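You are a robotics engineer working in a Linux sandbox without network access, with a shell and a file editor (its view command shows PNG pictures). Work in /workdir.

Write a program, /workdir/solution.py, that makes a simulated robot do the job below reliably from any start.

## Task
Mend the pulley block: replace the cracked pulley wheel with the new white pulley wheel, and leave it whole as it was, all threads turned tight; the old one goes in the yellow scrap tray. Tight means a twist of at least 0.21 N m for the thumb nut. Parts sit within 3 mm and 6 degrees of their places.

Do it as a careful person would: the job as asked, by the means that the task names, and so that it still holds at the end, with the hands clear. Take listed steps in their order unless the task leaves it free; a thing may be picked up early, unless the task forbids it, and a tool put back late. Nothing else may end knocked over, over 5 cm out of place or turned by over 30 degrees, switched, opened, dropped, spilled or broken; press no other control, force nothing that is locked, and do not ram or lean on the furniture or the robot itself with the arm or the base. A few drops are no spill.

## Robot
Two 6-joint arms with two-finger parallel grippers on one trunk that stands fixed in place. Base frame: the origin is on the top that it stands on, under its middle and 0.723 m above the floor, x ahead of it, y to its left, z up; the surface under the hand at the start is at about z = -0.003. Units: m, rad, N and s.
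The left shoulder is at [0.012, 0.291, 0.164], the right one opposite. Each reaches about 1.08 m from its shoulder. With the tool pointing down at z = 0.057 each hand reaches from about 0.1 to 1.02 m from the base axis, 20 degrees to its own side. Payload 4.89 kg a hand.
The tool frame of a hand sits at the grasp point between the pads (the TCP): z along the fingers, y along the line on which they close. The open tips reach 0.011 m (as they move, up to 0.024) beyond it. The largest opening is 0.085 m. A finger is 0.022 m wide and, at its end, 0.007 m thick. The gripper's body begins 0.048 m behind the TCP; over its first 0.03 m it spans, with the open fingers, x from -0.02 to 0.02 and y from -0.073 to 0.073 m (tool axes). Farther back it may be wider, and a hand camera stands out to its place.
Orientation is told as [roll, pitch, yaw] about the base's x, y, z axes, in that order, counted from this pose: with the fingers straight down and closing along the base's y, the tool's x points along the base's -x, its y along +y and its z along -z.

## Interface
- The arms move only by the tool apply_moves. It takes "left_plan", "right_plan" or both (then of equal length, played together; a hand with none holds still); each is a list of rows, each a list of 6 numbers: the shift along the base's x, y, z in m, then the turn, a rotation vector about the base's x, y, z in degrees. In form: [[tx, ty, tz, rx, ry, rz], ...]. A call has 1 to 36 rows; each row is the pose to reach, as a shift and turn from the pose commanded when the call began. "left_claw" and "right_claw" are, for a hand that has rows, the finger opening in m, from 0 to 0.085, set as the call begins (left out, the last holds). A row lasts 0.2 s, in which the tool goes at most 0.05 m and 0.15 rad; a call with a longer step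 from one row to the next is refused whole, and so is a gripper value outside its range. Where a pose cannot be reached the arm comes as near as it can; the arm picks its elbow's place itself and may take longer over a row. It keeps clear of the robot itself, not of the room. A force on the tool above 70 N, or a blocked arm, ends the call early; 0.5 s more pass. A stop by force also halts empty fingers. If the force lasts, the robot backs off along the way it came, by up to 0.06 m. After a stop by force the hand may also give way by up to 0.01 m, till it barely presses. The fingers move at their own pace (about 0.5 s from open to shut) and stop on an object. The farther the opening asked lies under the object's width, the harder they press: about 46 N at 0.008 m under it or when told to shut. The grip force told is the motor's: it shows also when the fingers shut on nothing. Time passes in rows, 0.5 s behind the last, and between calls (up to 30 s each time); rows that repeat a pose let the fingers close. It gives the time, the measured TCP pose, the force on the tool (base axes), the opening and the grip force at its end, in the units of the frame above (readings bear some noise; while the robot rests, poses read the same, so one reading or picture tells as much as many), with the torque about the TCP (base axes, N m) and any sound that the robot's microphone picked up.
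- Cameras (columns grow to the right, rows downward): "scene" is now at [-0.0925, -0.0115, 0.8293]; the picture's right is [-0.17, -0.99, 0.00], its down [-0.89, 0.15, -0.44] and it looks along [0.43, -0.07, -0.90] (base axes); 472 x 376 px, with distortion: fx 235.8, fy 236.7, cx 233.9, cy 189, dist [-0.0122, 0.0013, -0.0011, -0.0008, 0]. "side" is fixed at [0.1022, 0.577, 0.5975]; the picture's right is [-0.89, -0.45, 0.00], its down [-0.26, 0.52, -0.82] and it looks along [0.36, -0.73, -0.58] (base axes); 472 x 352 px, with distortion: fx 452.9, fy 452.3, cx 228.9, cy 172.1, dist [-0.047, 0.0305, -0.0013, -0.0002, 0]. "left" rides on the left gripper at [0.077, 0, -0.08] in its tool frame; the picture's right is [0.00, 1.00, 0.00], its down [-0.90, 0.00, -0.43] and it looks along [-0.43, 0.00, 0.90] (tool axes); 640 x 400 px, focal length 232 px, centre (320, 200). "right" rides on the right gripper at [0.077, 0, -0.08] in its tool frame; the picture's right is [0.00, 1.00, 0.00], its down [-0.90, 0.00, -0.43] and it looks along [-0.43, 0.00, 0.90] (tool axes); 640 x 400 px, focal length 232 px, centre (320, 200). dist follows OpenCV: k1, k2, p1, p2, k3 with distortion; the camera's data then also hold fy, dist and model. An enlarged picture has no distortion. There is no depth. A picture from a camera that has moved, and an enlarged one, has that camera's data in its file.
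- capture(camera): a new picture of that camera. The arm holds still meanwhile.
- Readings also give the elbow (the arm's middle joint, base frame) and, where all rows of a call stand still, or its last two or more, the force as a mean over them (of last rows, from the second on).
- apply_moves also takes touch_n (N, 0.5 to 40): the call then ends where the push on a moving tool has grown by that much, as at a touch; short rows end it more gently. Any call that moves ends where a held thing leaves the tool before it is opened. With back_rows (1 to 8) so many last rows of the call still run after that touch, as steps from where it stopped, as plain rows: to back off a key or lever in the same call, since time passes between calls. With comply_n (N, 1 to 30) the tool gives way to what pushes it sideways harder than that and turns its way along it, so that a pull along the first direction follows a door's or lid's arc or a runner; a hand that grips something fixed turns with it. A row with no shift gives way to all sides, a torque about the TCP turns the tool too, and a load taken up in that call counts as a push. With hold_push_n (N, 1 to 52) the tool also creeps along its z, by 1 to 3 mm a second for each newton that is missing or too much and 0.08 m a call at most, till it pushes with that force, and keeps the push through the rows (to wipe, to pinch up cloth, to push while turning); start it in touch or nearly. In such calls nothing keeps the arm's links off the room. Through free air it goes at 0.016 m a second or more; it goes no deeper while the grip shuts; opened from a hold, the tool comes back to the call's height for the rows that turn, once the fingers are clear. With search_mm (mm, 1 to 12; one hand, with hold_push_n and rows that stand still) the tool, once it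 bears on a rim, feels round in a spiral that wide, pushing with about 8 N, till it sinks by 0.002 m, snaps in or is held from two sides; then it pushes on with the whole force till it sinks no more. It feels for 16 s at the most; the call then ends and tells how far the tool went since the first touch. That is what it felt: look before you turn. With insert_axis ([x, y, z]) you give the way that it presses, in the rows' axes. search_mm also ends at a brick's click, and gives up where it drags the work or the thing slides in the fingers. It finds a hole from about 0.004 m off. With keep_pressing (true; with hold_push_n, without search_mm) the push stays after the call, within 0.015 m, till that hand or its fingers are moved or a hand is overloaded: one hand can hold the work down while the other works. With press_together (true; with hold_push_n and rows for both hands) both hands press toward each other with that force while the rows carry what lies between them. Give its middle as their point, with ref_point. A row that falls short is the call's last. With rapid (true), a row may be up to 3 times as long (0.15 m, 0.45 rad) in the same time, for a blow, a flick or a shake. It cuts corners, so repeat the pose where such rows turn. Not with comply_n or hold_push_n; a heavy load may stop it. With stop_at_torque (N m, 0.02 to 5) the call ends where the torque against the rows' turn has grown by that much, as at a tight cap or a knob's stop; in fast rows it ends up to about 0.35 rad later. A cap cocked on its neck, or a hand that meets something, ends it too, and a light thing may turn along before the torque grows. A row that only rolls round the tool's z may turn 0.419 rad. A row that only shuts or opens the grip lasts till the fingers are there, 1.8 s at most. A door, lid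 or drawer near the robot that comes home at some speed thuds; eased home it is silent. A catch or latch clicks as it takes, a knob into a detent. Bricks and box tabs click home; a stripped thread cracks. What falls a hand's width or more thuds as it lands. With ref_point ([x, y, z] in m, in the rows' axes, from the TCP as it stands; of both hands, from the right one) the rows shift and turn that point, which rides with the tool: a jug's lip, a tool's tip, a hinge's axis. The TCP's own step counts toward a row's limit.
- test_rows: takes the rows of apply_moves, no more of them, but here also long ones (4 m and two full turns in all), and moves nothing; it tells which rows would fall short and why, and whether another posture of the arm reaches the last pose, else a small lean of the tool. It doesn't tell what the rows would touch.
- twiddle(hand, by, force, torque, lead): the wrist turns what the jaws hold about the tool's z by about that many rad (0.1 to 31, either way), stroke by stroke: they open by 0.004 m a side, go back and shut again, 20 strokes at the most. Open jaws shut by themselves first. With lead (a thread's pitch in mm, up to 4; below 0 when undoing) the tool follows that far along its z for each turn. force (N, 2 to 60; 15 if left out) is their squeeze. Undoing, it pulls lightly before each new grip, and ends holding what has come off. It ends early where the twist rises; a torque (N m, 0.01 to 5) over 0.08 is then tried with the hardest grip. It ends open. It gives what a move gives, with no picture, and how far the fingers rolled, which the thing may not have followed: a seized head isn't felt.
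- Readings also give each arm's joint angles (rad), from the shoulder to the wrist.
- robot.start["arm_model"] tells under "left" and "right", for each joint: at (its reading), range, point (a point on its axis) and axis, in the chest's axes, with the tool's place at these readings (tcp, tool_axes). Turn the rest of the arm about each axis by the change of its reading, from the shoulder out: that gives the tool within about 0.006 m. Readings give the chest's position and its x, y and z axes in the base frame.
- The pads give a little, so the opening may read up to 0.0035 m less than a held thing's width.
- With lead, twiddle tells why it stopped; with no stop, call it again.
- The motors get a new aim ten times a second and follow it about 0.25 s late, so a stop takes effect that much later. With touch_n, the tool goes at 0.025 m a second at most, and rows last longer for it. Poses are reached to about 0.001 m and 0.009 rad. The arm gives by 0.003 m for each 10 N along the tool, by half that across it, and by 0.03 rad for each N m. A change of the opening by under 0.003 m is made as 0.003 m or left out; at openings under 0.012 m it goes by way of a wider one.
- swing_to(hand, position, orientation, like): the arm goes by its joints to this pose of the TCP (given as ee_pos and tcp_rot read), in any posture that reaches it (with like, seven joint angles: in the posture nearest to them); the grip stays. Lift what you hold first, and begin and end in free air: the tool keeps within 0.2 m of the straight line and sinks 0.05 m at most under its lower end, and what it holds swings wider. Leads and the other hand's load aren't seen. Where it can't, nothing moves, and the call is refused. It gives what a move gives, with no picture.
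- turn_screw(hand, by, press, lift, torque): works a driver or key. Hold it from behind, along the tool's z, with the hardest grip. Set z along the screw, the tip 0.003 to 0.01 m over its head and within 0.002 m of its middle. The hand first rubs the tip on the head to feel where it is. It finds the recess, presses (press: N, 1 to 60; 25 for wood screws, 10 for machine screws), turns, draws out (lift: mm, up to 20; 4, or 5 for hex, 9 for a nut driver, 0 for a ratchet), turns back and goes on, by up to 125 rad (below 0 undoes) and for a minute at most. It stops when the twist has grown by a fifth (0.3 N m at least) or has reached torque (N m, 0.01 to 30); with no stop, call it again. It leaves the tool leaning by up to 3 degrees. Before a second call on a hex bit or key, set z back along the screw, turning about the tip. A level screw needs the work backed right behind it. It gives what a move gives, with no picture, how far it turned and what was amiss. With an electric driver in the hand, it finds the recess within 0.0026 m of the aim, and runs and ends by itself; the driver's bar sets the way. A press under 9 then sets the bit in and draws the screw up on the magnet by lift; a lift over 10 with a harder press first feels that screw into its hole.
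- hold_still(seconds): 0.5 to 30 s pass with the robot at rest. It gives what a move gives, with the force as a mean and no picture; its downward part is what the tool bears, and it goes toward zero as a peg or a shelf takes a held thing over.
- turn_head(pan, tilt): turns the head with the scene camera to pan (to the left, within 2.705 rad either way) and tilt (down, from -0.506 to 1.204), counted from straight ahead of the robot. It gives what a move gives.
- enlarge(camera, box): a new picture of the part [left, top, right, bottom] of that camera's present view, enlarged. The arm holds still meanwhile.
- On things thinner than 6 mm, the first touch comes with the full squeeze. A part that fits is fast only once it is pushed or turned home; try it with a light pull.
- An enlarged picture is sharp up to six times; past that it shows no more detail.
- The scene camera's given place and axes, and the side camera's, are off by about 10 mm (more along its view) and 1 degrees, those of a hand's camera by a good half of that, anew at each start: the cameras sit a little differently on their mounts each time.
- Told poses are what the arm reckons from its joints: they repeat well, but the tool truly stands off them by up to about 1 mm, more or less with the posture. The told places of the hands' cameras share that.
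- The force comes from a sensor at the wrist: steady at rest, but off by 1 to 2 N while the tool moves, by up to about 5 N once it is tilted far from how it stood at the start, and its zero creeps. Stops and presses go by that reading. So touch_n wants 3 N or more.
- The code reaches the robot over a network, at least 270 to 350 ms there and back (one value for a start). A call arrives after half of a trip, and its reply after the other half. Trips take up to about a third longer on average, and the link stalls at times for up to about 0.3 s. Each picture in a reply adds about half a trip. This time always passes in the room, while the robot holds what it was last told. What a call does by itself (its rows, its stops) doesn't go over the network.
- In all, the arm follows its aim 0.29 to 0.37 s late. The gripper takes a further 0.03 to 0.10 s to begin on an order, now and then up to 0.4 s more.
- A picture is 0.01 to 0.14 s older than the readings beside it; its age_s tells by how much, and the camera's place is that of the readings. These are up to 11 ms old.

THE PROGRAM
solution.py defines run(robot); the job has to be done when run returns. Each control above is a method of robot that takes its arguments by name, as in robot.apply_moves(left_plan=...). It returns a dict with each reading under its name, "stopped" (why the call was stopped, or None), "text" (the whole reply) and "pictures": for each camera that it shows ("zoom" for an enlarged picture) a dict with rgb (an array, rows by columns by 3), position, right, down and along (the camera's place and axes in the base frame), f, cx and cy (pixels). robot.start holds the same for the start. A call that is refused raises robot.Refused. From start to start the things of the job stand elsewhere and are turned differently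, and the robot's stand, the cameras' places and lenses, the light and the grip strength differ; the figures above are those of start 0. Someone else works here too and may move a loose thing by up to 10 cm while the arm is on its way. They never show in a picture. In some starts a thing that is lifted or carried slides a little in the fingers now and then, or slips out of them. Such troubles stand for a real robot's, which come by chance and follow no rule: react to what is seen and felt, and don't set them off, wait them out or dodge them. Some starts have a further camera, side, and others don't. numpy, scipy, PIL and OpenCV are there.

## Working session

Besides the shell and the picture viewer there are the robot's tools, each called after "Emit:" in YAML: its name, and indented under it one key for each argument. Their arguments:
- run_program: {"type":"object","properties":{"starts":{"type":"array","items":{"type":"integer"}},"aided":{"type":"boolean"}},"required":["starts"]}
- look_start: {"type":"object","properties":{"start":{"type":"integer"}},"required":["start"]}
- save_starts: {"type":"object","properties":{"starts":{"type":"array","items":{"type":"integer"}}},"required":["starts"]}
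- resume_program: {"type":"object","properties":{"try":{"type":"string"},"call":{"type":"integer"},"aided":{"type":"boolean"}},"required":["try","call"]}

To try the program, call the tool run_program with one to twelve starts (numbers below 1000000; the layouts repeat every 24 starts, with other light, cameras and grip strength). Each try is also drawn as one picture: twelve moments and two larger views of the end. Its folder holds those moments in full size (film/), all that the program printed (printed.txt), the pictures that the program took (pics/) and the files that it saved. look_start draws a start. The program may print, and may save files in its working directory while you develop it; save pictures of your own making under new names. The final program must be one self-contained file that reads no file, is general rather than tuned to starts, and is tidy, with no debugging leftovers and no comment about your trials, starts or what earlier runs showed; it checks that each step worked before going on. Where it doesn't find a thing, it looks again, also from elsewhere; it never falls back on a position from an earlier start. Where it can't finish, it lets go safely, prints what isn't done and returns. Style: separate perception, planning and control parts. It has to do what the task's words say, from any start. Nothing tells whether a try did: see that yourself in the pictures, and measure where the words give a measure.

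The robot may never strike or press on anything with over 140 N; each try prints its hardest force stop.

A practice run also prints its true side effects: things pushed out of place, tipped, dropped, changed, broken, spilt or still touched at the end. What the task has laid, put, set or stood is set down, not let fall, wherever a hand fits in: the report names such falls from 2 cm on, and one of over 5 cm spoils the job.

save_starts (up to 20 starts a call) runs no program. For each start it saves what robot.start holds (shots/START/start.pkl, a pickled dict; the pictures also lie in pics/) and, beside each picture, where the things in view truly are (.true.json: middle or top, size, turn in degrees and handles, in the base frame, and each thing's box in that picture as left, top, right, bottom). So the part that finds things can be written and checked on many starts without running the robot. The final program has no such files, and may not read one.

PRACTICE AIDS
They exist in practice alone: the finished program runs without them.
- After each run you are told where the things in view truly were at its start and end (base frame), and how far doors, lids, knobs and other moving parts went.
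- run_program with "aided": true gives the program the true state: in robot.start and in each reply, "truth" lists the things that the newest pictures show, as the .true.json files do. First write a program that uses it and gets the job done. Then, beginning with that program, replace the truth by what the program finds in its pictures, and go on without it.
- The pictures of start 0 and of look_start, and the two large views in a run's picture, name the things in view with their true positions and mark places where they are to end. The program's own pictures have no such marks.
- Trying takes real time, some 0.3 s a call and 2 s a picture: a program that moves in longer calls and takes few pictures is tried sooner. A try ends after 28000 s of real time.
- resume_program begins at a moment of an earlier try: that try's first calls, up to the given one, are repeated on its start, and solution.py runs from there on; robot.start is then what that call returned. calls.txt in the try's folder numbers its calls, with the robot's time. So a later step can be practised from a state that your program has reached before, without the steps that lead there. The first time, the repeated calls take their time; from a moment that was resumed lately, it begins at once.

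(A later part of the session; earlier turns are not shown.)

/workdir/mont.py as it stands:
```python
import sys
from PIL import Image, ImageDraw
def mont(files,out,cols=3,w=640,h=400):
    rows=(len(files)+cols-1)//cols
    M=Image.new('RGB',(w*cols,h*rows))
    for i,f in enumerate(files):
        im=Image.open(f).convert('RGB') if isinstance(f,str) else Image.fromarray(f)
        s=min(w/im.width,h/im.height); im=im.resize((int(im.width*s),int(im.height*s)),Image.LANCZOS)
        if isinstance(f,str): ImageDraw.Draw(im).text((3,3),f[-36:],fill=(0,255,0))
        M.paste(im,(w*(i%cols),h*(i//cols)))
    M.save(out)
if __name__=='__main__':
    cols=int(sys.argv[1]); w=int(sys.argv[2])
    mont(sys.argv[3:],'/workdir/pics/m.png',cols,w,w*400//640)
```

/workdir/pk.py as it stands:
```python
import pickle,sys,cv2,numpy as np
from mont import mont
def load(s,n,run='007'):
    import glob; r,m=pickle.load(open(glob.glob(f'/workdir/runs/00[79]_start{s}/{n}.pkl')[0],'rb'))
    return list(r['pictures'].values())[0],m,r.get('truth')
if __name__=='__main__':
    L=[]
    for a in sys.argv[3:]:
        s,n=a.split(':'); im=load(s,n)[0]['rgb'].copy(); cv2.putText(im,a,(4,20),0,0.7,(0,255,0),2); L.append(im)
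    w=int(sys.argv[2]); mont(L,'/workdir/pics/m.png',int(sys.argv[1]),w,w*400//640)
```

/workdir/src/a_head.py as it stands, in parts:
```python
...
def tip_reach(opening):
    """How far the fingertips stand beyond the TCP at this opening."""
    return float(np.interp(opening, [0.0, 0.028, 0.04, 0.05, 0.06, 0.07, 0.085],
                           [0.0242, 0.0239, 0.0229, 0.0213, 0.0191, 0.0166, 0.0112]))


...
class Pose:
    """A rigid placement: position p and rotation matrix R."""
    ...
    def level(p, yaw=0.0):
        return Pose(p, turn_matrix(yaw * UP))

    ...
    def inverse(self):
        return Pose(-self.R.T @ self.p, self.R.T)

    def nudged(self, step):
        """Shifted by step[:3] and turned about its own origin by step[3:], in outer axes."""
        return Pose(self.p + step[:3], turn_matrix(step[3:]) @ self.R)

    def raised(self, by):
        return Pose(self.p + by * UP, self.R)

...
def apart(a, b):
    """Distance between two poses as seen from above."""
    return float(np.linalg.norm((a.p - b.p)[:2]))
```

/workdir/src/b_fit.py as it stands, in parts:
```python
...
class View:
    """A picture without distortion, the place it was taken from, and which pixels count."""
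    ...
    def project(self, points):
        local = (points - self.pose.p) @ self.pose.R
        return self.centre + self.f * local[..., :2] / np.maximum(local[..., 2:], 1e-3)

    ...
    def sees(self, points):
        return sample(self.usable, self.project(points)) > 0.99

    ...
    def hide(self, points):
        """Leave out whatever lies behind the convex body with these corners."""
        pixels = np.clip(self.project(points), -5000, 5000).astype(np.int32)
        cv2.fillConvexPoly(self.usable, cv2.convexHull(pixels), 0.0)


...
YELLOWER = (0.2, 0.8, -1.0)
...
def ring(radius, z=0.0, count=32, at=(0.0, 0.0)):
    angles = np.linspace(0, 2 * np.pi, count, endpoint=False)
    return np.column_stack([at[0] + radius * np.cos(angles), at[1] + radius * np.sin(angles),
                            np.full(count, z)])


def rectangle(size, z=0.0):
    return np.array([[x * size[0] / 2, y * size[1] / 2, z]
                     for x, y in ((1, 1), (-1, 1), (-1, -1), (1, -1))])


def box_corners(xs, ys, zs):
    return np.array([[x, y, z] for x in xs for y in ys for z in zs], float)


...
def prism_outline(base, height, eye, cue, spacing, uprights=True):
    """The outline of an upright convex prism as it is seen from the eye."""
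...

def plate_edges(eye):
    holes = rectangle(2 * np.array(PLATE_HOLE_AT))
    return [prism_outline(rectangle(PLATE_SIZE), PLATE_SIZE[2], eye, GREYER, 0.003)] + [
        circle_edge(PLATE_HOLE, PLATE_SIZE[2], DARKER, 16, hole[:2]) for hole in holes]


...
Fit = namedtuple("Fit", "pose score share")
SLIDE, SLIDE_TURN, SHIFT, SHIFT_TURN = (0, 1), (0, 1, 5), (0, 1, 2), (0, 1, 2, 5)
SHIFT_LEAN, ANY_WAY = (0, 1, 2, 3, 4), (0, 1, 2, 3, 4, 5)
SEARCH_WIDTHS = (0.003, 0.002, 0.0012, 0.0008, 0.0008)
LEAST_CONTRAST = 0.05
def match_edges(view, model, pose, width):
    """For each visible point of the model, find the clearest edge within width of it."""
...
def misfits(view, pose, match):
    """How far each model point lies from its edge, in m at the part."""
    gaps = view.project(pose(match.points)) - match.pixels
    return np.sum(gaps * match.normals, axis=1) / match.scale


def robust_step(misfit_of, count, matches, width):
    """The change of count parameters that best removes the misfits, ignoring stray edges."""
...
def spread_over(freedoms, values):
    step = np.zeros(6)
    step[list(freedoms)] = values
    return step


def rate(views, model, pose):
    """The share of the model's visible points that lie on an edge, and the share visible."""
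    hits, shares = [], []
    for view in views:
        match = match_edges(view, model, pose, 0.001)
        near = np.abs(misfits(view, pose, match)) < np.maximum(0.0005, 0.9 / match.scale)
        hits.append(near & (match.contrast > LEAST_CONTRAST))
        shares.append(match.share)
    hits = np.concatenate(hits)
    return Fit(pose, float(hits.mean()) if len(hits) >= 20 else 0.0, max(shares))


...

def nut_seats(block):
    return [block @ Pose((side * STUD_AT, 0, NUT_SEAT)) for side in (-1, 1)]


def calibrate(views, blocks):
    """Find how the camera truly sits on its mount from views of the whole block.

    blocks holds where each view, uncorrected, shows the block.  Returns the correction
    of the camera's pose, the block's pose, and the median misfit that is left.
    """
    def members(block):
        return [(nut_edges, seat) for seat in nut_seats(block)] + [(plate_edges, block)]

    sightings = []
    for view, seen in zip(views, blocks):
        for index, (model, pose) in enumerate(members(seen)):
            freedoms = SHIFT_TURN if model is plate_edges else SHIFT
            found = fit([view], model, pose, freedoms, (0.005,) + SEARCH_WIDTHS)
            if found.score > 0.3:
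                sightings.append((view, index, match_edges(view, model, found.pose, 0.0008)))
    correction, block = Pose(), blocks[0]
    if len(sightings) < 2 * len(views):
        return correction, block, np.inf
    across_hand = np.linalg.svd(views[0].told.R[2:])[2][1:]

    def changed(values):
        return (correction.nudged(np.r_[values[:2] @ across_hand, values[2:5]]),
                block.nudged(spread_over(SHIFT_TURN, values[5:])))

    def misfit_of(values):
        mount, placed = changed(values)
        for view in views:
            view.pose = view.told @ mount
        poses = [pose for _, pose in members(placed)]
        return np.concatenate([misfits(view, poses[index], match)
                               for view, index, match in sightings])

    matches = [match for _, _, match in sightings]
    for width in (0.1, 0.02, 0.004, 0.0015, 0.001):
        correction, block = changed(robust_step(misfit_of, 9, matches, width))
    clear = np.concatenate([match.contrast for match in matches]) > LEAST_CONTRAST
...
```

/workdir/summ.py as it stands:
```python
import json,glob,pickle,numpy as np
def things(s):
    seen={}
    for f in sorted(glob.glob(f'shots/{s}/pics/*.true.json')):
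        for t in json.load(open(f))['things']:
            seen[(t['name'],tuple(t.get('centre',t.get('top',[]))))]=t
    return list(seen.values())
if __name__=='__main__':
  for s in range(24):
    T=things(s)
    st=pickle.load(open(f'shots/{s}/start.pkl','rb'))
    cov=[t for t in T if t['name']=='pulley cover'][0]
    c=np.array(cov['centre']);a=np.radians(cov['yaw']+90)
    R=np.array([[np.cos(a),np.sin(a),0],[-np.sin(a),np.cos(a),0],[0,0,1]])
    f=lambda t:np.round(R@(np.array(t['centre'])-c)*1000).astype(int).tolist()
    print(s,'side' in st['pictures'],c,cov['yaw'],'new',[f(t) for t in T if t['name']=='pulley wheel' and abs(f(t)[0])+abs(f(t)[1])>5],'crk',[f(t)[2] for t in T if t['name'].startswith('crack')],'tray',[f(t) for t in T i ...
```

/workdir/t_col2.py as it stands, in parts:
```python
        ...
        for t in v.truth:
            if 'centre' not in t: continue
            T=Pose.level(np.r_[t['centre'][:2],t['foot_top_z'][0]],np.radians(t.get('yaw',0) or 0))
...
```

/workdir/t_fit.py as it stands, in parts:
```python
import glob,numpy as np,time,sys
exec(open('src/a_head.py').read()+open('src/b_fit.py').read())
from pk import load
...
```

View /workdir/pics/m.png

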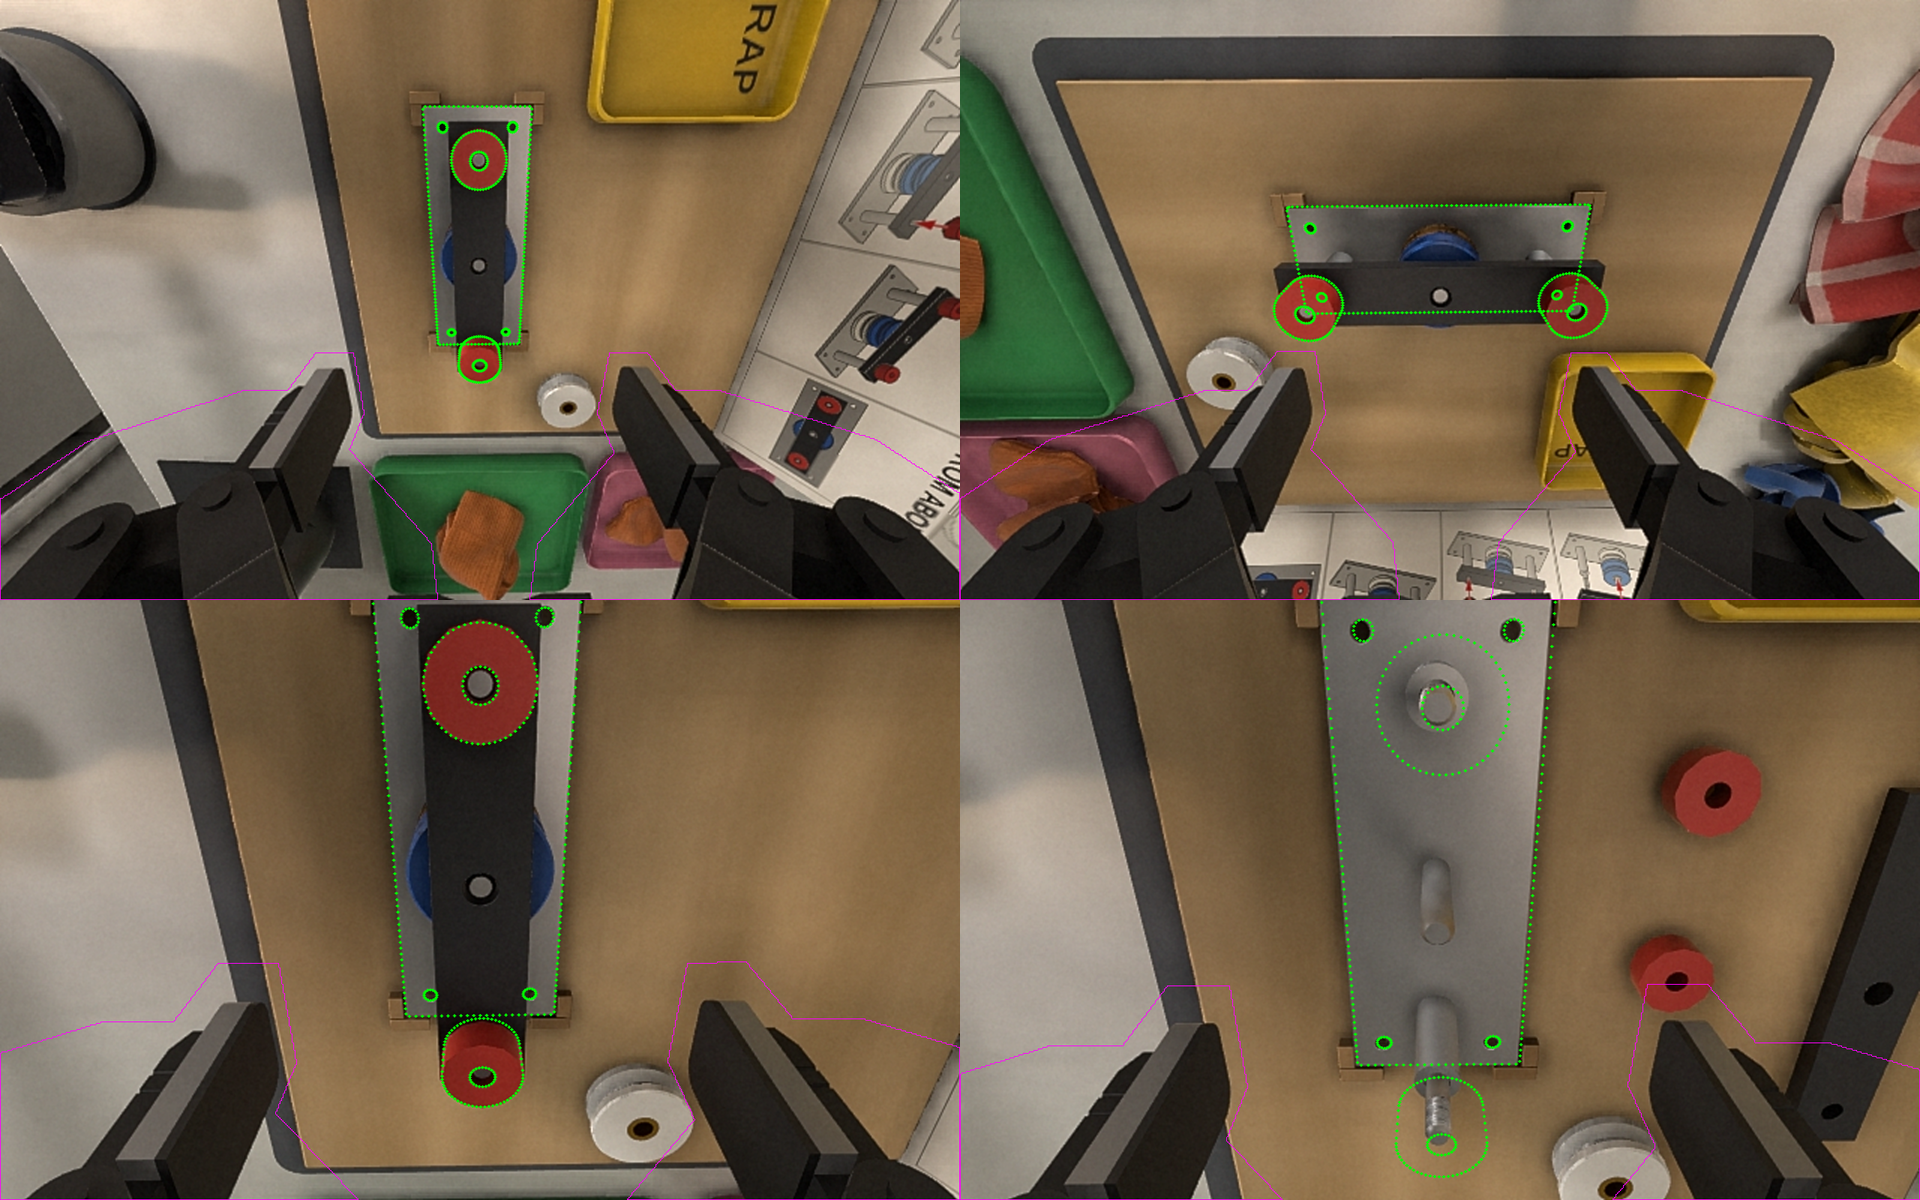

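```bash
cd /workdir && sed -i "s/if 'centre' not in t: continue/if 'centre' not in t or 'foot_top_z' not in t: continue/" t_col2.py && python3 t_col2.py && python3 -c "
from pk import load
for t in load(8,'over2')[2]:
    if 'tray' in t['name'] or 'board' in t['name'] or 'leaf' in t['name']: print(t)
"; python3 -c "
from PIL import Image
Image.open('pics/m.png').resize((600,600)).save('pics/m.png')"
```

```text
('blue', 'w') 33 a [-0.56 -0.5  -0.42 -0.16 -0.09] b [-0.59 -0.53 -0.47 -0.36 -0.28] l [-0.47 -0.44 -0.29  0.    0.08]
('blue', 'z') 21 a [-0.48 -0.48 -0.44 -0.3  -0.29] b [-0.54 -0.52 -0.47 -0.42 -0.39] l [-0.5  -0.45 -0.22 -0.11 -0.  ]
('brown', 'w') 41 a [0.27 0.28 0.32 0.39 0.42] b [0.49 0.5  0.57 0.67 0.72] l [-0.71 -0.54 -0.4  -0.07  0.07]
('brown', 'z') 36 a [0.27 0.27 0.31 0.37 0.41] b [0.46 0.5  0.55 0.62 0.68] l [-0.46 -0.44 -0.26  0.14  0.35]
('cover', 'w') 119 a [-0.03 -0.    0.04  0.1   0.13] b [-0.02  0.    0.05  0.12  0.16] l [-1.57 -1.02 -0.77 -0.53 -0.38]
('cover', 'z') 31 a [-0.02 -0.    0.04  0.1   0.11] b [0.01 0.01 0.06 0.11 0.12] l [-1.37 -1.23 -0.8  -0.68 -0.67]
('nut', 'w') 228 a [0.2  0.44 0.86 1.07 1.12] b [0.04 0.09 0.16 0.33 0.41] l [-1.04 -0.6  -0.34 -0.09  0.31]
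('nut', 'z') 90 a [0.2  0.29 0.9  1.06 1.1 ] b [0.08 0.1  0.18 0.43 0.63] l [-0.86 -0.68 -0.34 -0.07  0.09]
('tray', 'w') 57 a [0.17 0.18 0.23 0.31 0.35] b [0.71 0.74 0.89 1.07 1.12] l [-0.91 -0.55 -0.19  0.05  0.13]
('tray', 'z') 9 a [0.19 0.19 0.22 0.32 0.33] b [0.79 0.8  0.87 1.16 1.17] l [-0.11 -0.09  0.01  0.13  0.14]
('white', 'w') 88 a [-0.03 -0.01  0.04  0.1   0.11] b [-0.19  0.02  0.07  0.14  0.16] l [-0.16  0.02  0.39  0.6   0.69]
('white', 'z') 21 a [-0.47 -0.01  0.03  0.1   0.1 ] b [0.02 0.03 0.07 0.14 0.14] l [-0.25  0.02  0.34  0.58  0.71]
('wood', 'w') 118 a [-0.35  0.09  0.2   0.25  0.26] b [-0.45  0.1   0.34  0.39  0.41] l [-0.92 -0.37 -0.18  0.04  0.25]
('wood', 'z') 13 a [0.17 0.17 0.2  0.25 0.26] b [0.3  0.3  0.35 0.4  0.4 ] l [-0.23 -0.2  -0.14 -0.06 -0.  ]
{'name': 'yellow scrap tray', 'top': [0.404, 0.086, 0.011], 'size': [0.1, 0.11], 'yaw': -86.0}
{'name': 'pulley block board', 'centre': [0.353, -0.053, 0.005], 'size': [0.4, 0.34, 0.015], 'yaw': -86.0, 'tilt': 0, 'foot_top_z': [-0.002, 0.013]}
{'name': 'scrap tray', 'centre': [0.404, 0.086, 0.019], 'size': [0.11, 0.12, 0.025], 'yaw': -86.0, 'tilt': 0, 'foot_top_z': [0.007, 0.032]}
{'name': 'pulley block leaflet', 'centre': [0.622, -0.034, 0.13], 'size': [0.42, 0.193, 0.265], 'yaw': -86.0, 'tilt': 0, 'foot_top_z': [-0.002, 0.263]}
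{'name': 'sock tray', 'centre': [0.526, -0.367, 0.01], 'size': [0.18, 0.18, 0.025], 'yaw': -86.0, 'tilt': 0, 'foot_top_z': [-0.002, 0.023]}
```

View /workdir/pics/m.png

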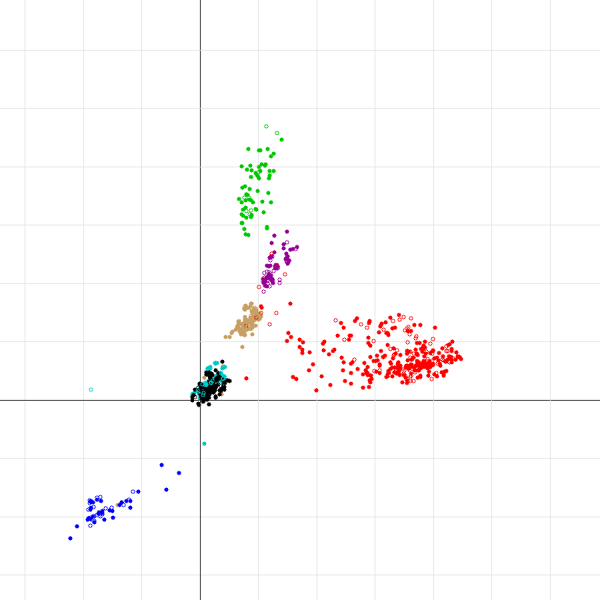

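```bash
cd /workdir && python3 - <<'EOF'
s=open('src/b_fit.py').read()
i=s.index('def nut_seats')
s=s[:i]+'''def nut_seats(block):
    return [block @ Pose((side * STUD_AT, 0, NUT_SEAT)) for side in (-1, 1)]


def calibrate(views, blocks):
    """Find how the camera truly sits on its mount from views of the whole block.

    blocks holds where each view, uncorrected, shows the block.  Returns the correction
    of the camera's pose and the block's fit.  The camera's height is left as it is told,
    since views from an upright hand cannot show it.
    """
    def members(block):
        return [(nut_edges, seat) for seat in nut_seats(block)] + [(plate_edges, block)]

    def changed(values):
        return (correction.nudged(np.r_[values[:2] @ across_hand, values[2:5]]),
                block.nudged(spread_over(SHIFT_TURN, values[5:])))

    def misfit_of(values):
        mount, placed = changed(values)
        for view in views:
            view.pose = view.told @ mount
        poses = [pose for _, pose in members(placed)]
        return np.concatenate([misfits(view, poses[index], match)
                               for view, index, match in sightings])

    correction, block, sightings = Pose(), blocks[0], []
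    across_hand = np.linalg.svd(views[0].told.R[2:])[2][1:]
    for view, seen in zip(views, blocks):
        for index, seat in enumerate(nut_seats(seen)):
            nut = fit(view, nut_edges, seat, SLIDE, ROUGH_SEARCH).pose
            sightings.append((view, index, match_edges(view, nut_edges, nut, 0.0015)))
    for width in (0.1, 0.02, 0.004) + FINE_SEARCH:
        if width in FINE_SEARCH:
            sightings = [(view, index, match_edges(view, model, pose, width))
                         for view in views for index, (model, pose) in enumerate(members(block))]
        matches = [match for _, _, match in sightings]
        correction, block = changed(robust_step(misfit_of, 9, matches, width))
        for view in views:
            view.pose = view.told @ correction
    scores = [rate(view, nut_edges, seat, 0.001).score
              for view in views for seat in nut_seats(block)]
    return correction, Fit(block, float(np.median(scores)), 1.0)
'''
old=s[s.index('def rate('):s.index('def nut_seats')]
new='''def rate(view, model, pose, tolerance=0.0005):
    """The share of the model's visible points that lie on an edge, and the share visible."""
    match = match_edges(view, model, pose, 2 * tolerance)
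    near = np.abs(misfits(view, pose, match)) < np.maximum(tolerance, 0.9 / match.scale)
    hits = near & (match.contrast > LEAST_CONTRAST)
    return Fit(pose, float(hits.mean()) if len(hits) >= 20 else 0.0, match.share)


def fit(view, model, pose, freedoms, widths=FINE_SEARCH, frame=None):
    """Move a model onto the edges in the view, in the given freedoms of the given frame."""
    def misfit_of(values):
        return misfits(view, frame @ local.nudged(spread_over(freedoms, values)), match)

    frame = frame or Pose()
    local = frame.inverse() @ pose
    for width in widths:
        match = match_edges(view, model, frame @ local, width)
        if np.count_nonzero(match.contrast > LEAST_CONTRAST) < 15:
            return Fit(frame @ local, 0.0, match.share)
        step = spread_over(freedoms, robust_step(misfit_of, len(freedoms), [match], width))
        excess = max(1.0, np.linalg.norm(step[:3]) / 0.008, np.linalg.norm(step[3:]) / 0.2)
        local = local.nudged(step / excess)
    return rate(view, model, frame @ local)


'''
s=s.replace(old,new)
s=s.replace('SEARCH_WIDTHS = (0.003, 0.002, 0.0012, 0.0008, 0.0008)','FINE_SEARCH = (0.003, 0.002, 0.0012, 0.0008, 0.0008)\nROUGH_SEARCH = (0.006, 0.004) + FINE_SEARCH')
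s=s.replace('''def plate_edges(eye):''','''def tray_edges(eye):
    return [prism_outline(rectangle(TRAY_SIZE, TRAY_SIZE[2] - 0.003), 0.002, eye, YELLOWER, 0.004)]


def plate_edges(eye):''')
open('src/b_fit.py','w').write(s)
EOF
cat > src/c_find.py <<'EOF'


# ======================================================================================
# Perception: finding things by colour and shape
# ======================================================================================

# Hues as log ratios of red to green and of green to blue.
HUES = {"grey": (0.0, 0.0), "wood": (0.18, 0.29), "brown": (0.30, 0.52), "yellow": (0.2, 0.8),
        "red": (0.8, 0.11), "blue": (-0.42, -0.48), "green": (-0.6, 0.3), "pink": (0.5, -0.3),
        "orange": (0.7, 0.65)}

# shade tells whether a grey thing is lighter (1) or darker (-1) than a grey table top.
Kind = namedtuple("Kind", "size is_round edges hue shade")
NUT = Kind((0.028, 0.028, NUT_HEIGHT), True, nut_edges, "red", 0)
WHITE_WHEEL = Kind((0.05, 0.05, WHEEL_HEIGHT), True, wheel_edges, "grey", 1)
BLUE_WHEEL = WHITE_WHEEL._replace(hue="blue", shade=0)
BROWN_WHEEL = WHITE_WHEEL._replace(hue="brown", shade=0)
COVER = Kind(COVER_SIZE, False, cover_edges, "grey", -1)
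TRAY = Kind(TRAY_SIZE, False, tray_edges, "yellow", 0)
CELL = 0.0025


def chroma(colours):
    logs = np.log(colours + 6.0)
    return logs[..., :2] - logs[..., 1:]


def has_hue(colours, hue):
    gaps = chroma(colours)[..., None, :] - np.array(list(HUES.values()), np.float32)
    return np.argmin(np.sum(gaps ** 2, axis=-1), axis=-1) == list(HUES).index(hue)


def white_balance(colours, hue):
    """The gains of red, green and blue that give most of these colours that hue."""
    cast = np.median(chroma(colours.reshape(-1, 3)), axis=0) - HUES[hue]
    return np.exp([-cast[0], 0.0, cast[1]])


def corners(kind, margin=0.0):
    """The corners of a part's convex hull, grown by a margin."""
    size = np.array(kind.size) + 2 * margin
    return np.vstack([ring(size[0] / 2, z, 16) if kind.is_round else rectangle(size, z)
                      for z in (-margin, kind.size[2] + margin)])


def outline_distance(kind, points):
    """How far points lie outside a part's outline as seen from above; below 0 inside."""
    if kind.is_round:
        return np.linalg.norm(points[..., :2], axis=-1) - kind.size[0] / 2
    beyond = np.abs(points[..., :2]) - np.array(kind.size[:2]) / 2
    return np.linalg.norm(np.maximum(beyond, 0), axis=-1) + np.minimum(beyond.max(axis=-1), 0)


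def level_grid(half_x, half_y, z=0.0, cell=CELL):
    x, y = np.meshgrid(*[np.arange(-int(half / cell), int(half / cell) + 1) * cell
                         for half in (half_x, half_y)])
    return np.dstack([x, y, np.full_like(x, z)])


def hue_share(view, kind, pose):
    """How much of what the view shows at the part's place has the part's hue."""
    points = level_grid(kind.size[0] / 2, kind.size[1] / 2, kind.size[2] / 2)
    points = pose(points[outline_distance(kind, points) < -0.002])
    points = points[view.sees(points)]
    return float(has_hue(view.colours(points), kind.hue).mean()) if len(points) else 0.0


def candidates(view, kind, ground, half_size, most=4):
    """Likely poses of a part that lies flat on the ground around its origin, best first."""
    points = level_grid(*half_size, kind.size[2])
    colours, seen = view.colours(ground(points)), view.sees(ground(points))
    layers = np.dstack([has_hue(colours, kind.hue), np.log(colours.mean(axis=-1) + 6.0), seen])
    layers = (layers * seen[..., None]).astype(np.float32)

    def means(stencil):
        sums = cv2.filter2D(layers, -1, stencil / stencil.sum(), borderType=cv2.BORDER_CONSTANT)
        share = np.maximum(sums[..., 2], 0.01)
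        return sums[..., 0] / share, sums[..., 1] / share, share

    radius = np.hypot(*kind.size[:2]) / 2 + 0.015
    yaws = [0.0] if kind.is_round else np.radians(np.arange(-90, 90, 6))
    scores = []
    for yaw in yaws:
        distance = outline_distance(kind, Pose.level((0, 0, 0), -yaw)(level_grid(radius, radius)))
        alike, light, share = means(distance < -0.001)
        alike_around, light_around, share_around = means((distance > 0.001) & (distance < 0.011))
        standing_out = np.maximum(1 - alike_around, kind.shade * (light - light_around))
        scores.append(alike * np.minimum(standing_out, 1) * np.minimum(share, share_around) ** 0.5)
    best, turns, found = np.max(scores, axis=0), np.argmax(scores, axis=0), []
    while len(found) < most and best.max() > 0.2:
        at = np.unravel_index(best.argmax(), best.shape)
        found.append(ground @ Pose.level(points[at] * (1, 1, 0), yaws[turns[at]]))
        best[np.linalg.norm(points - points[at], axis=-1) < 0.7 * kind.size[0]] = 0
    return found


def is_sound(view, kind, found):
    """Whether a fit really shows a part of this kind."""
    return found.score > 0.6 and found.share > 0.3 and hue_share(view, kind, found.pose) > 0.5


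def find_lying(view, kind, ground, half_size):
    """The parts of this kind that the view shows lying flat on the ground, clearest first."""
    fits = [fit(view, kind.edges, pose, SLIDE if kind.is_round else SLIDE_TURN, ROUGH_SEARCH)
            for pose in candidates(view, kind, ground, half_size)]
    return sorted((found for found in fits if is_sound(view, kind, found)),
                  key=lambda found: -found.score)


def find_block(view, ground, half_size):
    """The whole block, told by two red nuts with the grey cover between them, or None."""
    nuts = candidates(view, NUT, ground.raised(NUT_SEAT), half_size, most=8)
    for count, second in enumerate(nuts):
        for first in nuts[:count]:
            left, right = sorted((first.p, second.p), key=lambda p: -p[1])
            block = Pose.level((left + right) / 2 - NUT_SEAT * UP,
                               np.arctan2(right[1] - left[1], right[0] - left[0]))
            if (abs(apart(first, second) - 2 * STUD_AT) < 0.018
                    and hue_share(view, COVER, block.raised(COVER_SEAT)) > 0.45):
                return block
    return None


def finger_bodies(opening):
    """Convex bodies, in the hand's frame, that enclose the two fingers."""
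    tip, half = -tip_reach(opening), opening / 2
    pad = box_corners((-0.012, 0.012), (half, half + 0.009), (tip - 0.001, tip + 0.04))
    links = np.vstack([box_corners((-0.009, 0.009), (half + 0.007, half + 0.015), (tip + 0.004,)),
                       box_corners((-0.015, 0.015), (half + 0.003, half + 0.028), (tip + 0.036,)),
                       box_corners((-0.02, 0.02), (half / 2 + 0.002, half + 0.036), (0.05, 0.07))])
    return [body * (1, side, 1) for body in (pad, links) for side in (-1, 1)]
EOF
cat > tl.py <<'EOF'
import glob,numpy as np,time,sys,os,pickle
exec(''.join(open(f'/workdir/src/{n}.py').read() for n in ('a_head','b_fit','c_find')))
from pk import load
from summ import things
from mont import mont
S=[1,2,4,5,6,8,9,11,13,14,16,17,20,23]
def mm(x): return np.round(np.array(x)*1000,1)
def true_block(s):
    c=[t for t in things(s) if t['name']=='pulley cover'][0]
    return Pose.level(np.array(c['centre'])-[0,0,0.052],np.radians(c['yaw']))
def view_of(s,name,corr=None,bal=1.0):
    pic,m,tr=load(s,name); v=View(pic,corr,bal)
    v.hand=Pose(m['left_ee_pos'],Rotation.from_euler('xyz',m['left_tcp_rot']).as_matrix())
    if not name.startswith('scene'):
        for b in finger_bodies(m['left_grip_width']): v.hide(v.hand(b))
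    v.truth=tr; v.raw=pic['rgb']
    return v
def truth(v,name,near=None):
    L=[t for t in v.truth if t['name'].startswith(name)]
    if near is not None: L.sort(key=lambda t:np.linalg.norm(np.array(t['centre'])-near))
    t=L[0]; return Pose.level(np.r_[t['centre'][:2],t['foot_top_z'][0]],np.radians(t.get('yaw',0) or 0))
def draw(v,items,gain=1.4):
    im=np.clip(v.raw*gain,0,255).astype(np.uint8)
    im=cv2.resize(im,None,fx=2,fy=2,interpolation=cv2.INTER_CUBIC)
    cs,_=cv2.findContours(cv2.resize((v.usable<0.5).astype(np.uint8),None,fx=2,fy=2),cv2.RETR_LIST,cv2.CHAIN_APPROX_SIMPLE); cv2.drawContours(im,cs,-1,(255,0,255),2)
    for model,pose in items:
        for e in model(pose.inverse()(v.pose.p)):
            for u in v.project(pose(e.points)):
                if abs(u).max()<3000: cv2.circle(im,tuple(np.round((u*2+0.5)*16).astype(int).tolist()),32,(0,255,0),-1,cv2.LINE_AA,4)
    return im
def calib(s):
    f=f'/workdir/pics/cal{s}.pkl'
    p,R,bp,bR,bal=pickle.load(open(f,'rb')); return Pose(p,R),Pose(bp,bR),bal
EOF
cat > t1.py <<'EOF'
from tl import *
for s in S:
    t=time.time(); B=true_block(s)
    v=view_of(s,'scenez'); v=view_of(s,'scenez',None,white_balance(v.rgb,'grey'))
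    b0=find_block(v,Pose((0.4,0,0)),(0.35,0.45))
    v=view_of(s,'over'); bal=white_balance(v.rgb[v.usable>0],'grey'); v=view_of(s,'over',None,bal)
    b1=find_block(v,b0,(0.2,0.2))
    vs=[view_of(s,f'cal{i}',None,bal) for i in range(6)]
    bs=[find_block(v,b1,(0.12,0.06)) for v in vs]
    corr,f=calibrate(vs,bs); blk=f.pose
    dz=B.p[2]-blk.p[2]; corr=Pose(corr.p+vs[0].told.R.T@(UP*dz),corr.R); blk=blk.raised(dz)
    v=view_of(s,'over',corr); P=(blk@Pose((0,0.07,0)))(level_grid(0.18,0.15,0,0.01)); bal2=white_balance(v.colours(P)[v.sees(P)],'wood')
    pickle.dump((corr.p,corr.R,blk.p,blk.R,bal2),open(f'pics/cal{s}.pkl','wb'))
    print(s,mm(b0.p-B.p),mm(b1.p-B.p),'corr',mm(corr.p),np.round(np.degrees(Rotation.from_matrix(corr.R).as_rotvec()),2),'err',mm(blk.p-B.p)[:2],round(np.degrees(blk.yaw-B.yaw),2),round(f.score,2),np.round(bal,2),np.round(bal2,2),round(time.time()-t,2))
EOF
python3 t1.py
```

```text
Traceback (most recent call last):
  File "/workdir/t1.py", line 4, in <module>
    v=view_of(s,'scenez'); v=view_of(s,'scenez',None,white_balance(v.rgb,'grey'))
  File "/workdir/tl.py", line 13, in view_of
    v.hand=Pose(m['left_ee_pos'],Rotation.from_euler('xyz',m['left_tcp_rot']).as_matrix())
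                ~^^^^^^^^^^^^^^^
KeyError: 'left_ee_pos'
```

```bash
cd /workdir && python3 - <<'EOF'
s=open('tl.py').read()
s=s.replace("""    v.hand=Pose(m['left_ee_pos'],Rotation.from_euler('xyz',m['left_tcp_rot']).as_matrix())
    if not name.startswith('scene'):
""","""    if not name.startswith('scene'):
        v.hand=Pose(m['left_ee_pos'],Rotation.from_euler('xyz',m['left_tcp_rot']).as_matrix())
""")
open('tl.py','w').write(s)
EOF
python3 t1.py
```

```text
1 [ 9.3  0.  -4. ] [-4.6 -3.5 -4. ] corr [ 3.8 -4.7 -6. ] [-0.06  0.13 -0.4 ] err [0.5 0.5] 0.02 0.82 [0.98 1.   1.04] [1.   1.   1.01] 0.4
2 [ -6.7 -10.   -2. ] [-0.9  8.9 -2. ] corr [ 3.8  6.8 -6. ] [-0.19 -0.37  0.12] err [0.9 0.5] -0.65 0.82 [0.94 1.   1.13] [0.97 1.   1.06] 0.4
4 [-4.  1. -7.] [-5.3  3.4 -7. ] corr [4.5 4.8 2. ] [ 0.18  0.34 -1.04] err [-0.4  0.4] 0.24 0.83 [0.93 1.   1.13] [0.97 1.   1.06] 0.38
5 [ 2.   6.2 -5. ] [  3.2 -11.3  -5. ] corr [-2.7 -8.8  1.1] [ 0.38 -0.3   0.06] err [-0.2  0.4] 0.43 0.86 [0.97 1.   1.09] [1.   1.   1.06] 0.37
6 [ 4.3 20.8 -5. ] [-0.5 -4.6 -5. ] corr [ 2.6 -5.8  1. ] [-0.35 -0.21 -0.08] err [0.8 0.5] 0.54 0.86 [0.92 1.   1.12] [0.94 1.   1.08] 0.36
8 [-6.5 13.  -7. ] [-2.   3.3 -7. ] corr [-1.6  1.5  4.6] [-0.03  0.69  0.13] err [ 0.2 -0.1] 0.38 0.84 [0.93 1.   1.11] [0.96 1.   1.06] 0.38
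9 [-18.    1.8  -6. ] [ 3.3  2.1 -6. ] corr [-2.2  2.2  1.1] [-0.08 -0.37  0.19] err [-0.1  0.3] -0.52 0.86 [0.97 1.   1.09] [1.   1.   1.05] 0.37
11 [-22.2  13.    0. ] [-3.8 -2.7  0. ] corr [ 2.5 -0.8 -6.9] [ 0.45  0.15 -0.2 ] err [-0.3 -0.2] -0.41 0.82 [0.95 1.   1.17] [0.98 1.   1.12] 0.37
13 [-10.  10.  -5.] [-4.3 -4.  -5. ] corr [-0.8 -6.4 -7.4] [-0.44  1.03 -0.05] err [-0.3  0.8] -0.16 0.78 [0.91 1.   1.14] [0.94 1.   1.09] 0.36
14 [-7. 10. -8.] [-3.2  1.2 -8. ] corr [ 2.6  2.5 -5.4] [-0.07 -0.05  0.55] err [-0.3  0.8] -0.52 0.83 [0.9  1.   1.11] [0.93 1.   1.06] 0.38
16 [-2.2  2.7 -8. ] [-2.3  5.2 -8. ] corr [2.9 2.5 3.2] [-0.65 -0.06 -0.39] err [-0.1 -0.2] -0.35 0.85 [1.   1.   1.06] [1.04 1.   1.03] 0.38
17 [ 8. 11.  0.] [3.1 8.3 0. ] corr [2.  3.8 2. ] [-0.67 -1.14  0.05] err [ 0.5 -0.1] 0.17 0.87 [0.95 1.   1.07] [0.98 1.   1.02] 0.37
20 [-21.2  11.8   1. ] [-5.4  4.6  1. ] corr [1.2 1.1 5.1] [-0.27  0.58  0.65] err [-0.6 -0.2] 0.2 0.84 [0.94 1.   1.18] [0.96 1.   1.13] 0.37
23 [-5.  -3.3 -4. ] [ 1.1  0.8 -4. ] corr [-1.2 -0.7  1.6] [-0.03 -0.01  0.24] err [ 0.6 -0.1] 0.64 0.88 [0.94 1.   1.08] [0.96 1.   1.03] 0.38
```

```bash
cd /workdir && cat > t2.py <<'EOF'
from tl import *
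K=dict(nut=NUT,white=WHITE_WHEEL,blue=BLUE_WHEEL,brown=BROWN_WHEEL,cover=COVER,tray=TRAY)
N=dict(nut='thumb nut',white='pulley wheel',blue='pulley wheel',brown='cracked',cover='pulley cover',tray='scrap tray')
for s in S:
    corr,blk,bal=calib(s); d=glob.glob(f'runs/00[79]_start{s}')[0]
    for n in ('over','cal1','over2','over3'):
        if not os.path.exists(f'{d}/{n}.pkl') or (s in (4,6,16,20,23) and n in('over2','over3')): continue
        v=view_of(s,n,corr,bal); t=time.time(); out=[]
        for k in (K if n in('over2','over3') else ('white','tray')):
            g=blk@Pose((0,0.02,0.004 if k=='brown' else 0))
            r=[]
            for f in find_lying(v,K[k],g,(0.3,0.24)):
                try: T=truth(v,N[k],f.pose.p); e=apart(T,f.pose)*1000
                except IndexError: e=999
                r.append(f'{e:.1f}/{f.score:.2f}'+('!!' if e>4 else ''))
            out.append(k+':'+','.join(r))
        print(s,n,' '.join(out),round(time.time()-t,2))
EOF
python3 t2.py
```

```text
1 over white:1.2/0.89 tray:2.2/0.83 0.41
1 cal1 white: tray: 0.4
1 over2 nut:1.0/1.00,1.2/1.00 white: blue:0.2/0.88 brown:0.9/0.86 cover:1.1/0.99 tray:1.7/0.87 0.94
1 over3 nut:1.6/1.00,1.4/1.00 white:2.1/0.81 blue:0.6/0.99 brown:1.2/0.77 cover:1.1/0.95 tray:4.1/0.72!! 0.94
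2 over white: tray:2.7/0.62 0.42
2 cal1 white: tray: 0.41
2 over2 nut:0.7/1.00,0.3/1.00 white: blue:0.6/1.00 brown:1.3/0.81 cover:0.5/0.99 tray:2.7/0.85 0.93
2 over3 nut:1.2/1.00,1.6/1.00 white:1.3/0.71 blue:1.3/1.00 brown:2.5/0.62 cover:0.9/1.00 tray:6.0/0.80!! 0.94
4 over white:1.2/0.68 tray:2.6/0.82 0.43
4 cal1 white:1.0/0.97 tray: 0.44
5 over white:0.4/0.84 tray:2.2/0.87 0.42
5 cal1 white:0.3/0.82 tray: 0.42
5 over2 nut:0.9/1.00,1.2/1.00 white: blue:0.9/1.00 brown:1.4/0.68 cover:1.2/0.97 tray:2.5/0.85 0.98
5 over3 nut:0.7/1.00,1.3/1.00 white:0.4/0.73 blue:0.3/1.00 brown:1.2/0.84 cover:0.9/0.95 tray:3.4/0.86 1.0
6 over white:0.7/0.72 tray:1.5/0.88 0.42
6 cal1 white:0.6/0.87 tray: 0.42
8 over white:2.0/0.83 tray:2.6/0.89 0.43
8 cal1 white:1.6/0.89 tray: 0.44
8 over2 nut:0.6/1.00,1.5/1.00 white:1.8/0.74 blue:0.6/0.93 brown:0.7/0.75 cover:0.9/0.95 tray:3.0/0.87 0.98
8 over3 nut:0.6/1.00,1.0/1.00 white:1.4/0.78 blue:0.3/0.99 brown:1.3/0.83 cover:0.9/0.96 tray:3.6/0.89 0.99
9 over white:1.8/0.77 tray:2.6/0.90 0.42
9 cal1 white: tray: 0.42
9 over2 nut:0.6/1.00,0.9/1.00 white: blue:0.8/0.92 brown: cover:1.3/0.95 tray:2.1/0.90 0.96
9 over3 nut:0.7/1.00,0.4/1.00 white:1.8/0.72 blue:0.7/0.99 brown:0.6/0.84 cover:1.3/0.94 tray:3.3/0.87 0.95
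11 over white:0.8/0.84 tray:3.2/0.90 0.42
11 cal1 white:1.0/0.67 tray: 0.42
11 over2 nut:0.4/1.00,0.9/1.00 white:0.8/0.87 blue:0.9/1.00 brown: cover:0.5/0.99 tray:3.4/0.87 0.96
11 over3 nut:0.8/1.00,0.7/1.00 white:0.7/0.84 blue:0.5/1.00 brown:0.7/0.88 cover:1.1/0.98 tray:4.7/0.81!! 0.99
13 over white:1.0/0.73 tray:2.8/0.87 0.42
13 cal1 white:1.1/0.79 tray: 0.43
13 over2 nut:0.9/1.00,0.3/0.98 white:0.9/0.73 blue:0.3/1.00 brown:1.1/0.63 cover:0.6/0.98,249.0/0.62!! tray:3.2/0.84 1.01
13 over3 nut:0.9/1.00,0.9/1.00 white:1.1/0.75 blue:0.5/0.97 brown:1.6/0.71 cover:1.0/0.97 tray:3.7/0.89 1.06
14 over white:1.0/0.77 tray:3.6/0.90 0.45
14 cal1 white:1.2/0.88 tray:10.3/0.64!! 0.46
14 over2 nut:0.3/1.00,0.4/1.00 white:1.1/0.76 blue:0.2/1.00 brown:0.4/0.62 cover:0.1/0.98 tray:2.4/0.88 1.01
14 over3 nut:0.5/1.00,0.2/1.00 white:1.0/0.88 blue:0.4/1.00 brown:0.3/0.83 cover:0.2/0.94,337.4/0.82!! tray:3.1/0.80 1.06
16 over white:0.3/0.69 tray:2.9/0.84 0.43
16 cal1 white:0.6/0.94 tray:10.2/0.61!! 0.43
17 over white: tray:2.7/0.87 0.43
17 cal1 white:1.4/0.63 tray: 0.44
17 over2 nut:0.4/1.00,0.7/0.96 white: blue:0.6/1.00 brown: cover:0.2/0.98 tray:2.5/0.85 1.0
17 over3 nut:0.9/0.91,1.0/0.90 white:1.4/0.82 blue:0.6/1.00 brown:0.2/0.90 cover:0.4/0.94 tray:4.6/0.87!! 1.03
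20 over white: tray:2.5/0.88 0.41
20 cal1 white: tray: 0.42
23 over white: tray:2.7/0.85 0.43
23 cal1 white: tray: 0.42
```

```bash
cd /workdir && cat > t3.py <<'EOF'
from tl import *
K=dict(nut0=NUT,nut1=NUT,new=WHITE_WHEEL,blue=BLUE_WHEEL,old=BROWN_WHEEL,cover=COVER)
N=dict(nut0='thumb nut',nut1='thumb nut',new='pulley wheel',blue='pulley wheel',old='cracked',cover='pulley cover')
H=dict(nut0=0.026,nut1=0.026,new=0.0233,blue=0.0233,old=0.0233,cover=0.0245)
L=[]
for s in (1,8,9,14,2,13):
    corr,blk,bal=calib(s); d=glob.glob(f'runs/00[79]_start{s}')[0]
    for k in K:
        out=[]
        for n in ('held','held2','held3'):
            if not os.path.exists(f'{d}/{k}_{n}_z.pkl') or (s in (2,13) and n=='held3'): continue
            v=view_of(s,f'{k}_{n}_z',corr,bal); kind=K[k]
            f=fit(v,kind.edges,v.hand@Pose((0,0,-H[k])),SHIFT_LEAN if kind.is_round else ANY_WAY,ROUGH_SEARCH,v.hand)
            T=truth(v,N[k],f.pose.p)
            out.append(f'{mm(f.pose.p-T.p)} t{np.degrees(f.pose.tilt):.1f} s{f.score:.2f} v{f.share:.2f} h{hue_share(v,kind,f.pose):.2f}')
            if s==9 and n!='held' and k!='nut1': L.append(draw(v,[(kind.edges,f.pose)]))
        print(s,k,' | '.join(out))
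mont(L+[draw(view_of(9,'cal1',calib(9)[0]),[])],'pics/m.png',3,560,350)
EOF
python3 t3.py
```

```text
1 nut0 [-0.   2.9 -2.3] t2.5 s0.94 v0.73 h1.00 | [ 0.  -2.9 -3. ] t2.7 s0.97 v0.73 h0.88 | [ 0.3 -1.8 -2.6] t2.7 s0.99 v0.74 h1.00
1 nut1 [ 0.   2.6 -1.8] t2.7 s0.97 v0.74 h0.99 | [ 0.3 -2.9 -3. ] t2.1 s0.96 v0.73 h0.97 | [ 0.5 -2.5 -2.4] t2.1 s0.99 v0.73 h1.00
1 new [ 0.2  0.5 -0.7] t0.6 s0.99 v0.86 h0.85
1 blue [ 0.4 -0.  -0.5] t0.5 s0.99 v0.86 h0.84 | [ 0.6 -0.5 -1.3] t0.4 s0.96 v0.85 h0.83 | [ 0.5  0.5 -1. ] t0.5 s1.00 v0.85 h0.83
1 old [ 0.5 -0.2 -0.9] t0.3 s0.96 v0.86 h0.81 | [ 0.7 -0.2 -0.6] t0.2 s0.96 v0.87 h0.81
1 cover [ 0.2  0.2 -1.2] t0.3 s0.92 v0.80 h1.00 | [ 1.2  0.2 -1. ] t2.7 s0.95 v0.80 h0.95 | [ 1.7 -1.   0.9] t4.2 s0.64 v0.76 h0.98
8 nut0 [ 0.5  1.7 -0.7] t2.6 s0.97 v0.72 h1.00 | [ 1.2 -1.9 -0.7] t2.5 s0.96 v0.73 h0.93 | [ 0.9 -1.3 -0.5] t2.5 s0.99 v0.72 h0.96
8 nut1 [ 0.8  1.8 -0.1] t2.8 s0.94 v0.73 h0.99 | [-0.  -1.3 -0.9] t2.5 s0.96 v0.73 h0.97 | [ 1.1 -1.4 -0.3] t2.2 s0.99 v0.72 h1.00
8 new [0.3 0.  0.3] t0.3 s1.00 v0.85 h0.84
8 blue [0.1 0.  0.7] t0.2 s0.99 v0.85 h0.84 | [ 0.6 -0.   0.1] t0.2 s0.98 v0.87 h0.84 | [-0.   0.5  0.3] t0.2 s0.99 v0.85 h0.83
8 old [ 0.3 -0.   0.1] t0.2 s0.97 v0.87 h0.80 | [0.4 0.6 0.9] t0.2 s0.97 v0.87 h0.79
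8 cover [ 0.5 -0.1  0.4] t0.6 s0.92 v0.82 h0.99 | [ 1.1  0.7 -0.2] t0.7 s0.95 v0.82 h0.96 | [ 0.8 -0.1 -0.2] t0.4 s0.90 v0.82 h1.00
9 nut0 [ 0.3  1.3 -1.8] t2.7 s0.96 v0.72 h1.00 | [-0.2 -2.1 -2. ] t2.7 s0.96 v0.72 h0.90 | [-0.6 -1.5 -0.8] t2.9 s0.96 v0.72 h0.99
9 nut1 [-0.4  1.6 -1.2] t2.7 s0.96 v0.72 h1.00 | [-0.2 -2.  -2. ] t2.5 s0.96 v0.72 h0.97 | [-0.4 -1.1 -0.9] t2.5 s0.99 v0.72 h0.99
9 new [ 0.  -0.   0.3] t0.2 s0.99 v0.86 h0.83
9 blue [-0.4  0.6 -0.2] t0.3 s0.99 v0.87 h0.84 | [-0.2  0.1  0. ] t0.2 s0.98 v0.86 h0.82 | [-0.5 -0.2  0.2] t0.3 s1.00 v0.86 h0.83
9 old [ 0.2  0.6 -0.6] t0.2 s0.98 v0.85 h0.79 | [-0.   0.2 -0.4] t0.1 s0.97 v0.85 h0.79
9 cover [-0.1  0.1  0.1] t0.5 s0.88 v0.83 h1.00 | [-0.1  0.7 -0.4] t0.5 s0.94 v0.83 h0.95 | [-0.7  0.2 -0.1] t0.2 s0.91 v0.83 h0.99
14 nut0 [-0.1  2.3 -1.4] t2.7 s0.97 v0.73 h0.99 | [ 0.1 -1.3 -1.6] t2.3 s0.97 v0.72 h0.91 | [-0.  -0.8 -1.2] t2.5 s0.99 v0.71 h0.97
14 nut1 [-0.3  2.1 -1.2] t3.2 s0.96 v0.73 h0.94 | [-0.4 -1.4 -2. ] t2.3 s0.96 v0.73 h0.97 | [ 0.4 -1.3 -2.1] t2.1 s0.97 v0.72 h0.99
14 new [-0.1  1.  -0.6] t0.5 s1.00 v0.85 h0.84
14 blue [-0.2 -0.  -0.8] t0.5 s0.99 v0.86 h0.84 | [ 0.2  0.1 -0.7] t0.4 s0.99 v0.85 h0.84 | [ 0.3  0.3 -1. ] t0.5 s0.98 v0.86 h0.84
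14 old [-0.4  0.6 -0.7] t0.4 s0.98 v0.86 h0.79 | [ 0.   0.3 -0.1] t0.4 s0.99 v0.86 h0.79
14 cover [ 0.6  0.7 -1.1] t0.2 s0.91 v0.82 h0.99 | [-0.1  0.7 -0.6] t0.2 s0.97 v0.82 h0.95 | [ 0.3 -0.2  1.5] t5.7 s0.55 v0.82 h0.96
2 nut0 [ 0.5  2.2 -0.8] t2.3 s0.97 v0.72 h0.93 | [ 0.6 -1.2 -1.5] t2.2 s0.97 v0.72 h0.83
2 nut1 [ 0.6  1.4 -0.8] t3.0 s0.97 v0.72 h0.91 | [ 0.7 -1.2 -0.9] t2.3 s0.97 v0.71 h0.94
2 new 
2 blue [ 1.2  0.2 -0.1] t0.5 s0.98 v0.85 h0.84 | [ 0.4  0.6 -0.3] t0.4 s1.00 v0.85 h0.84
2 old [1.3 0.6 0.1] t0.4 s0.98 v0.86 h0.80 | [0.9 0.7 0. ] t0.5 s0.97 v0.84 h0.78
2 cover [ 1.   1.  -0.3] t0.4 s0.92 v0.82 h0.99 | [ 1.   0.3 -0.4] t0.2 s0.99 v0.82 h0.94
13 nut0 [-0.1  2.5 -2.4] t3.0 s0.94 v0.73 h0.99 | [ 0.4 -2.5 -2.6] t3.0 s0.94 v0.73 h1.00
13 nut1 [-0.5  2.4 -2.4] t3.0 s0.97 v0.72 h1.00 | [-0.5 -1.6 -1.8] t2.5 s0.96 v0.73 h1.00
13 new 
13 blue [ 0.3  0.1 -0.5] t0.3 s1.00 v0.87 h0.83 | [-0.5  0.6 -0.6] t0.3 s1.00 v0.87 h0.83
13 old [ 0.1  0.2 -0.3] t0.2 s0.99 v0.87 h0.80 | [-0.2  0.9 -0. ] t0.1 s0.96 v0.87 h0.81
13 cover [-0.4  0.4 -1.3] t0.4 s0.94 v0.82 h0.99 | [-0.5 -0.2 -0.9] t0.5 s0.91 v0.81 h0.96
```

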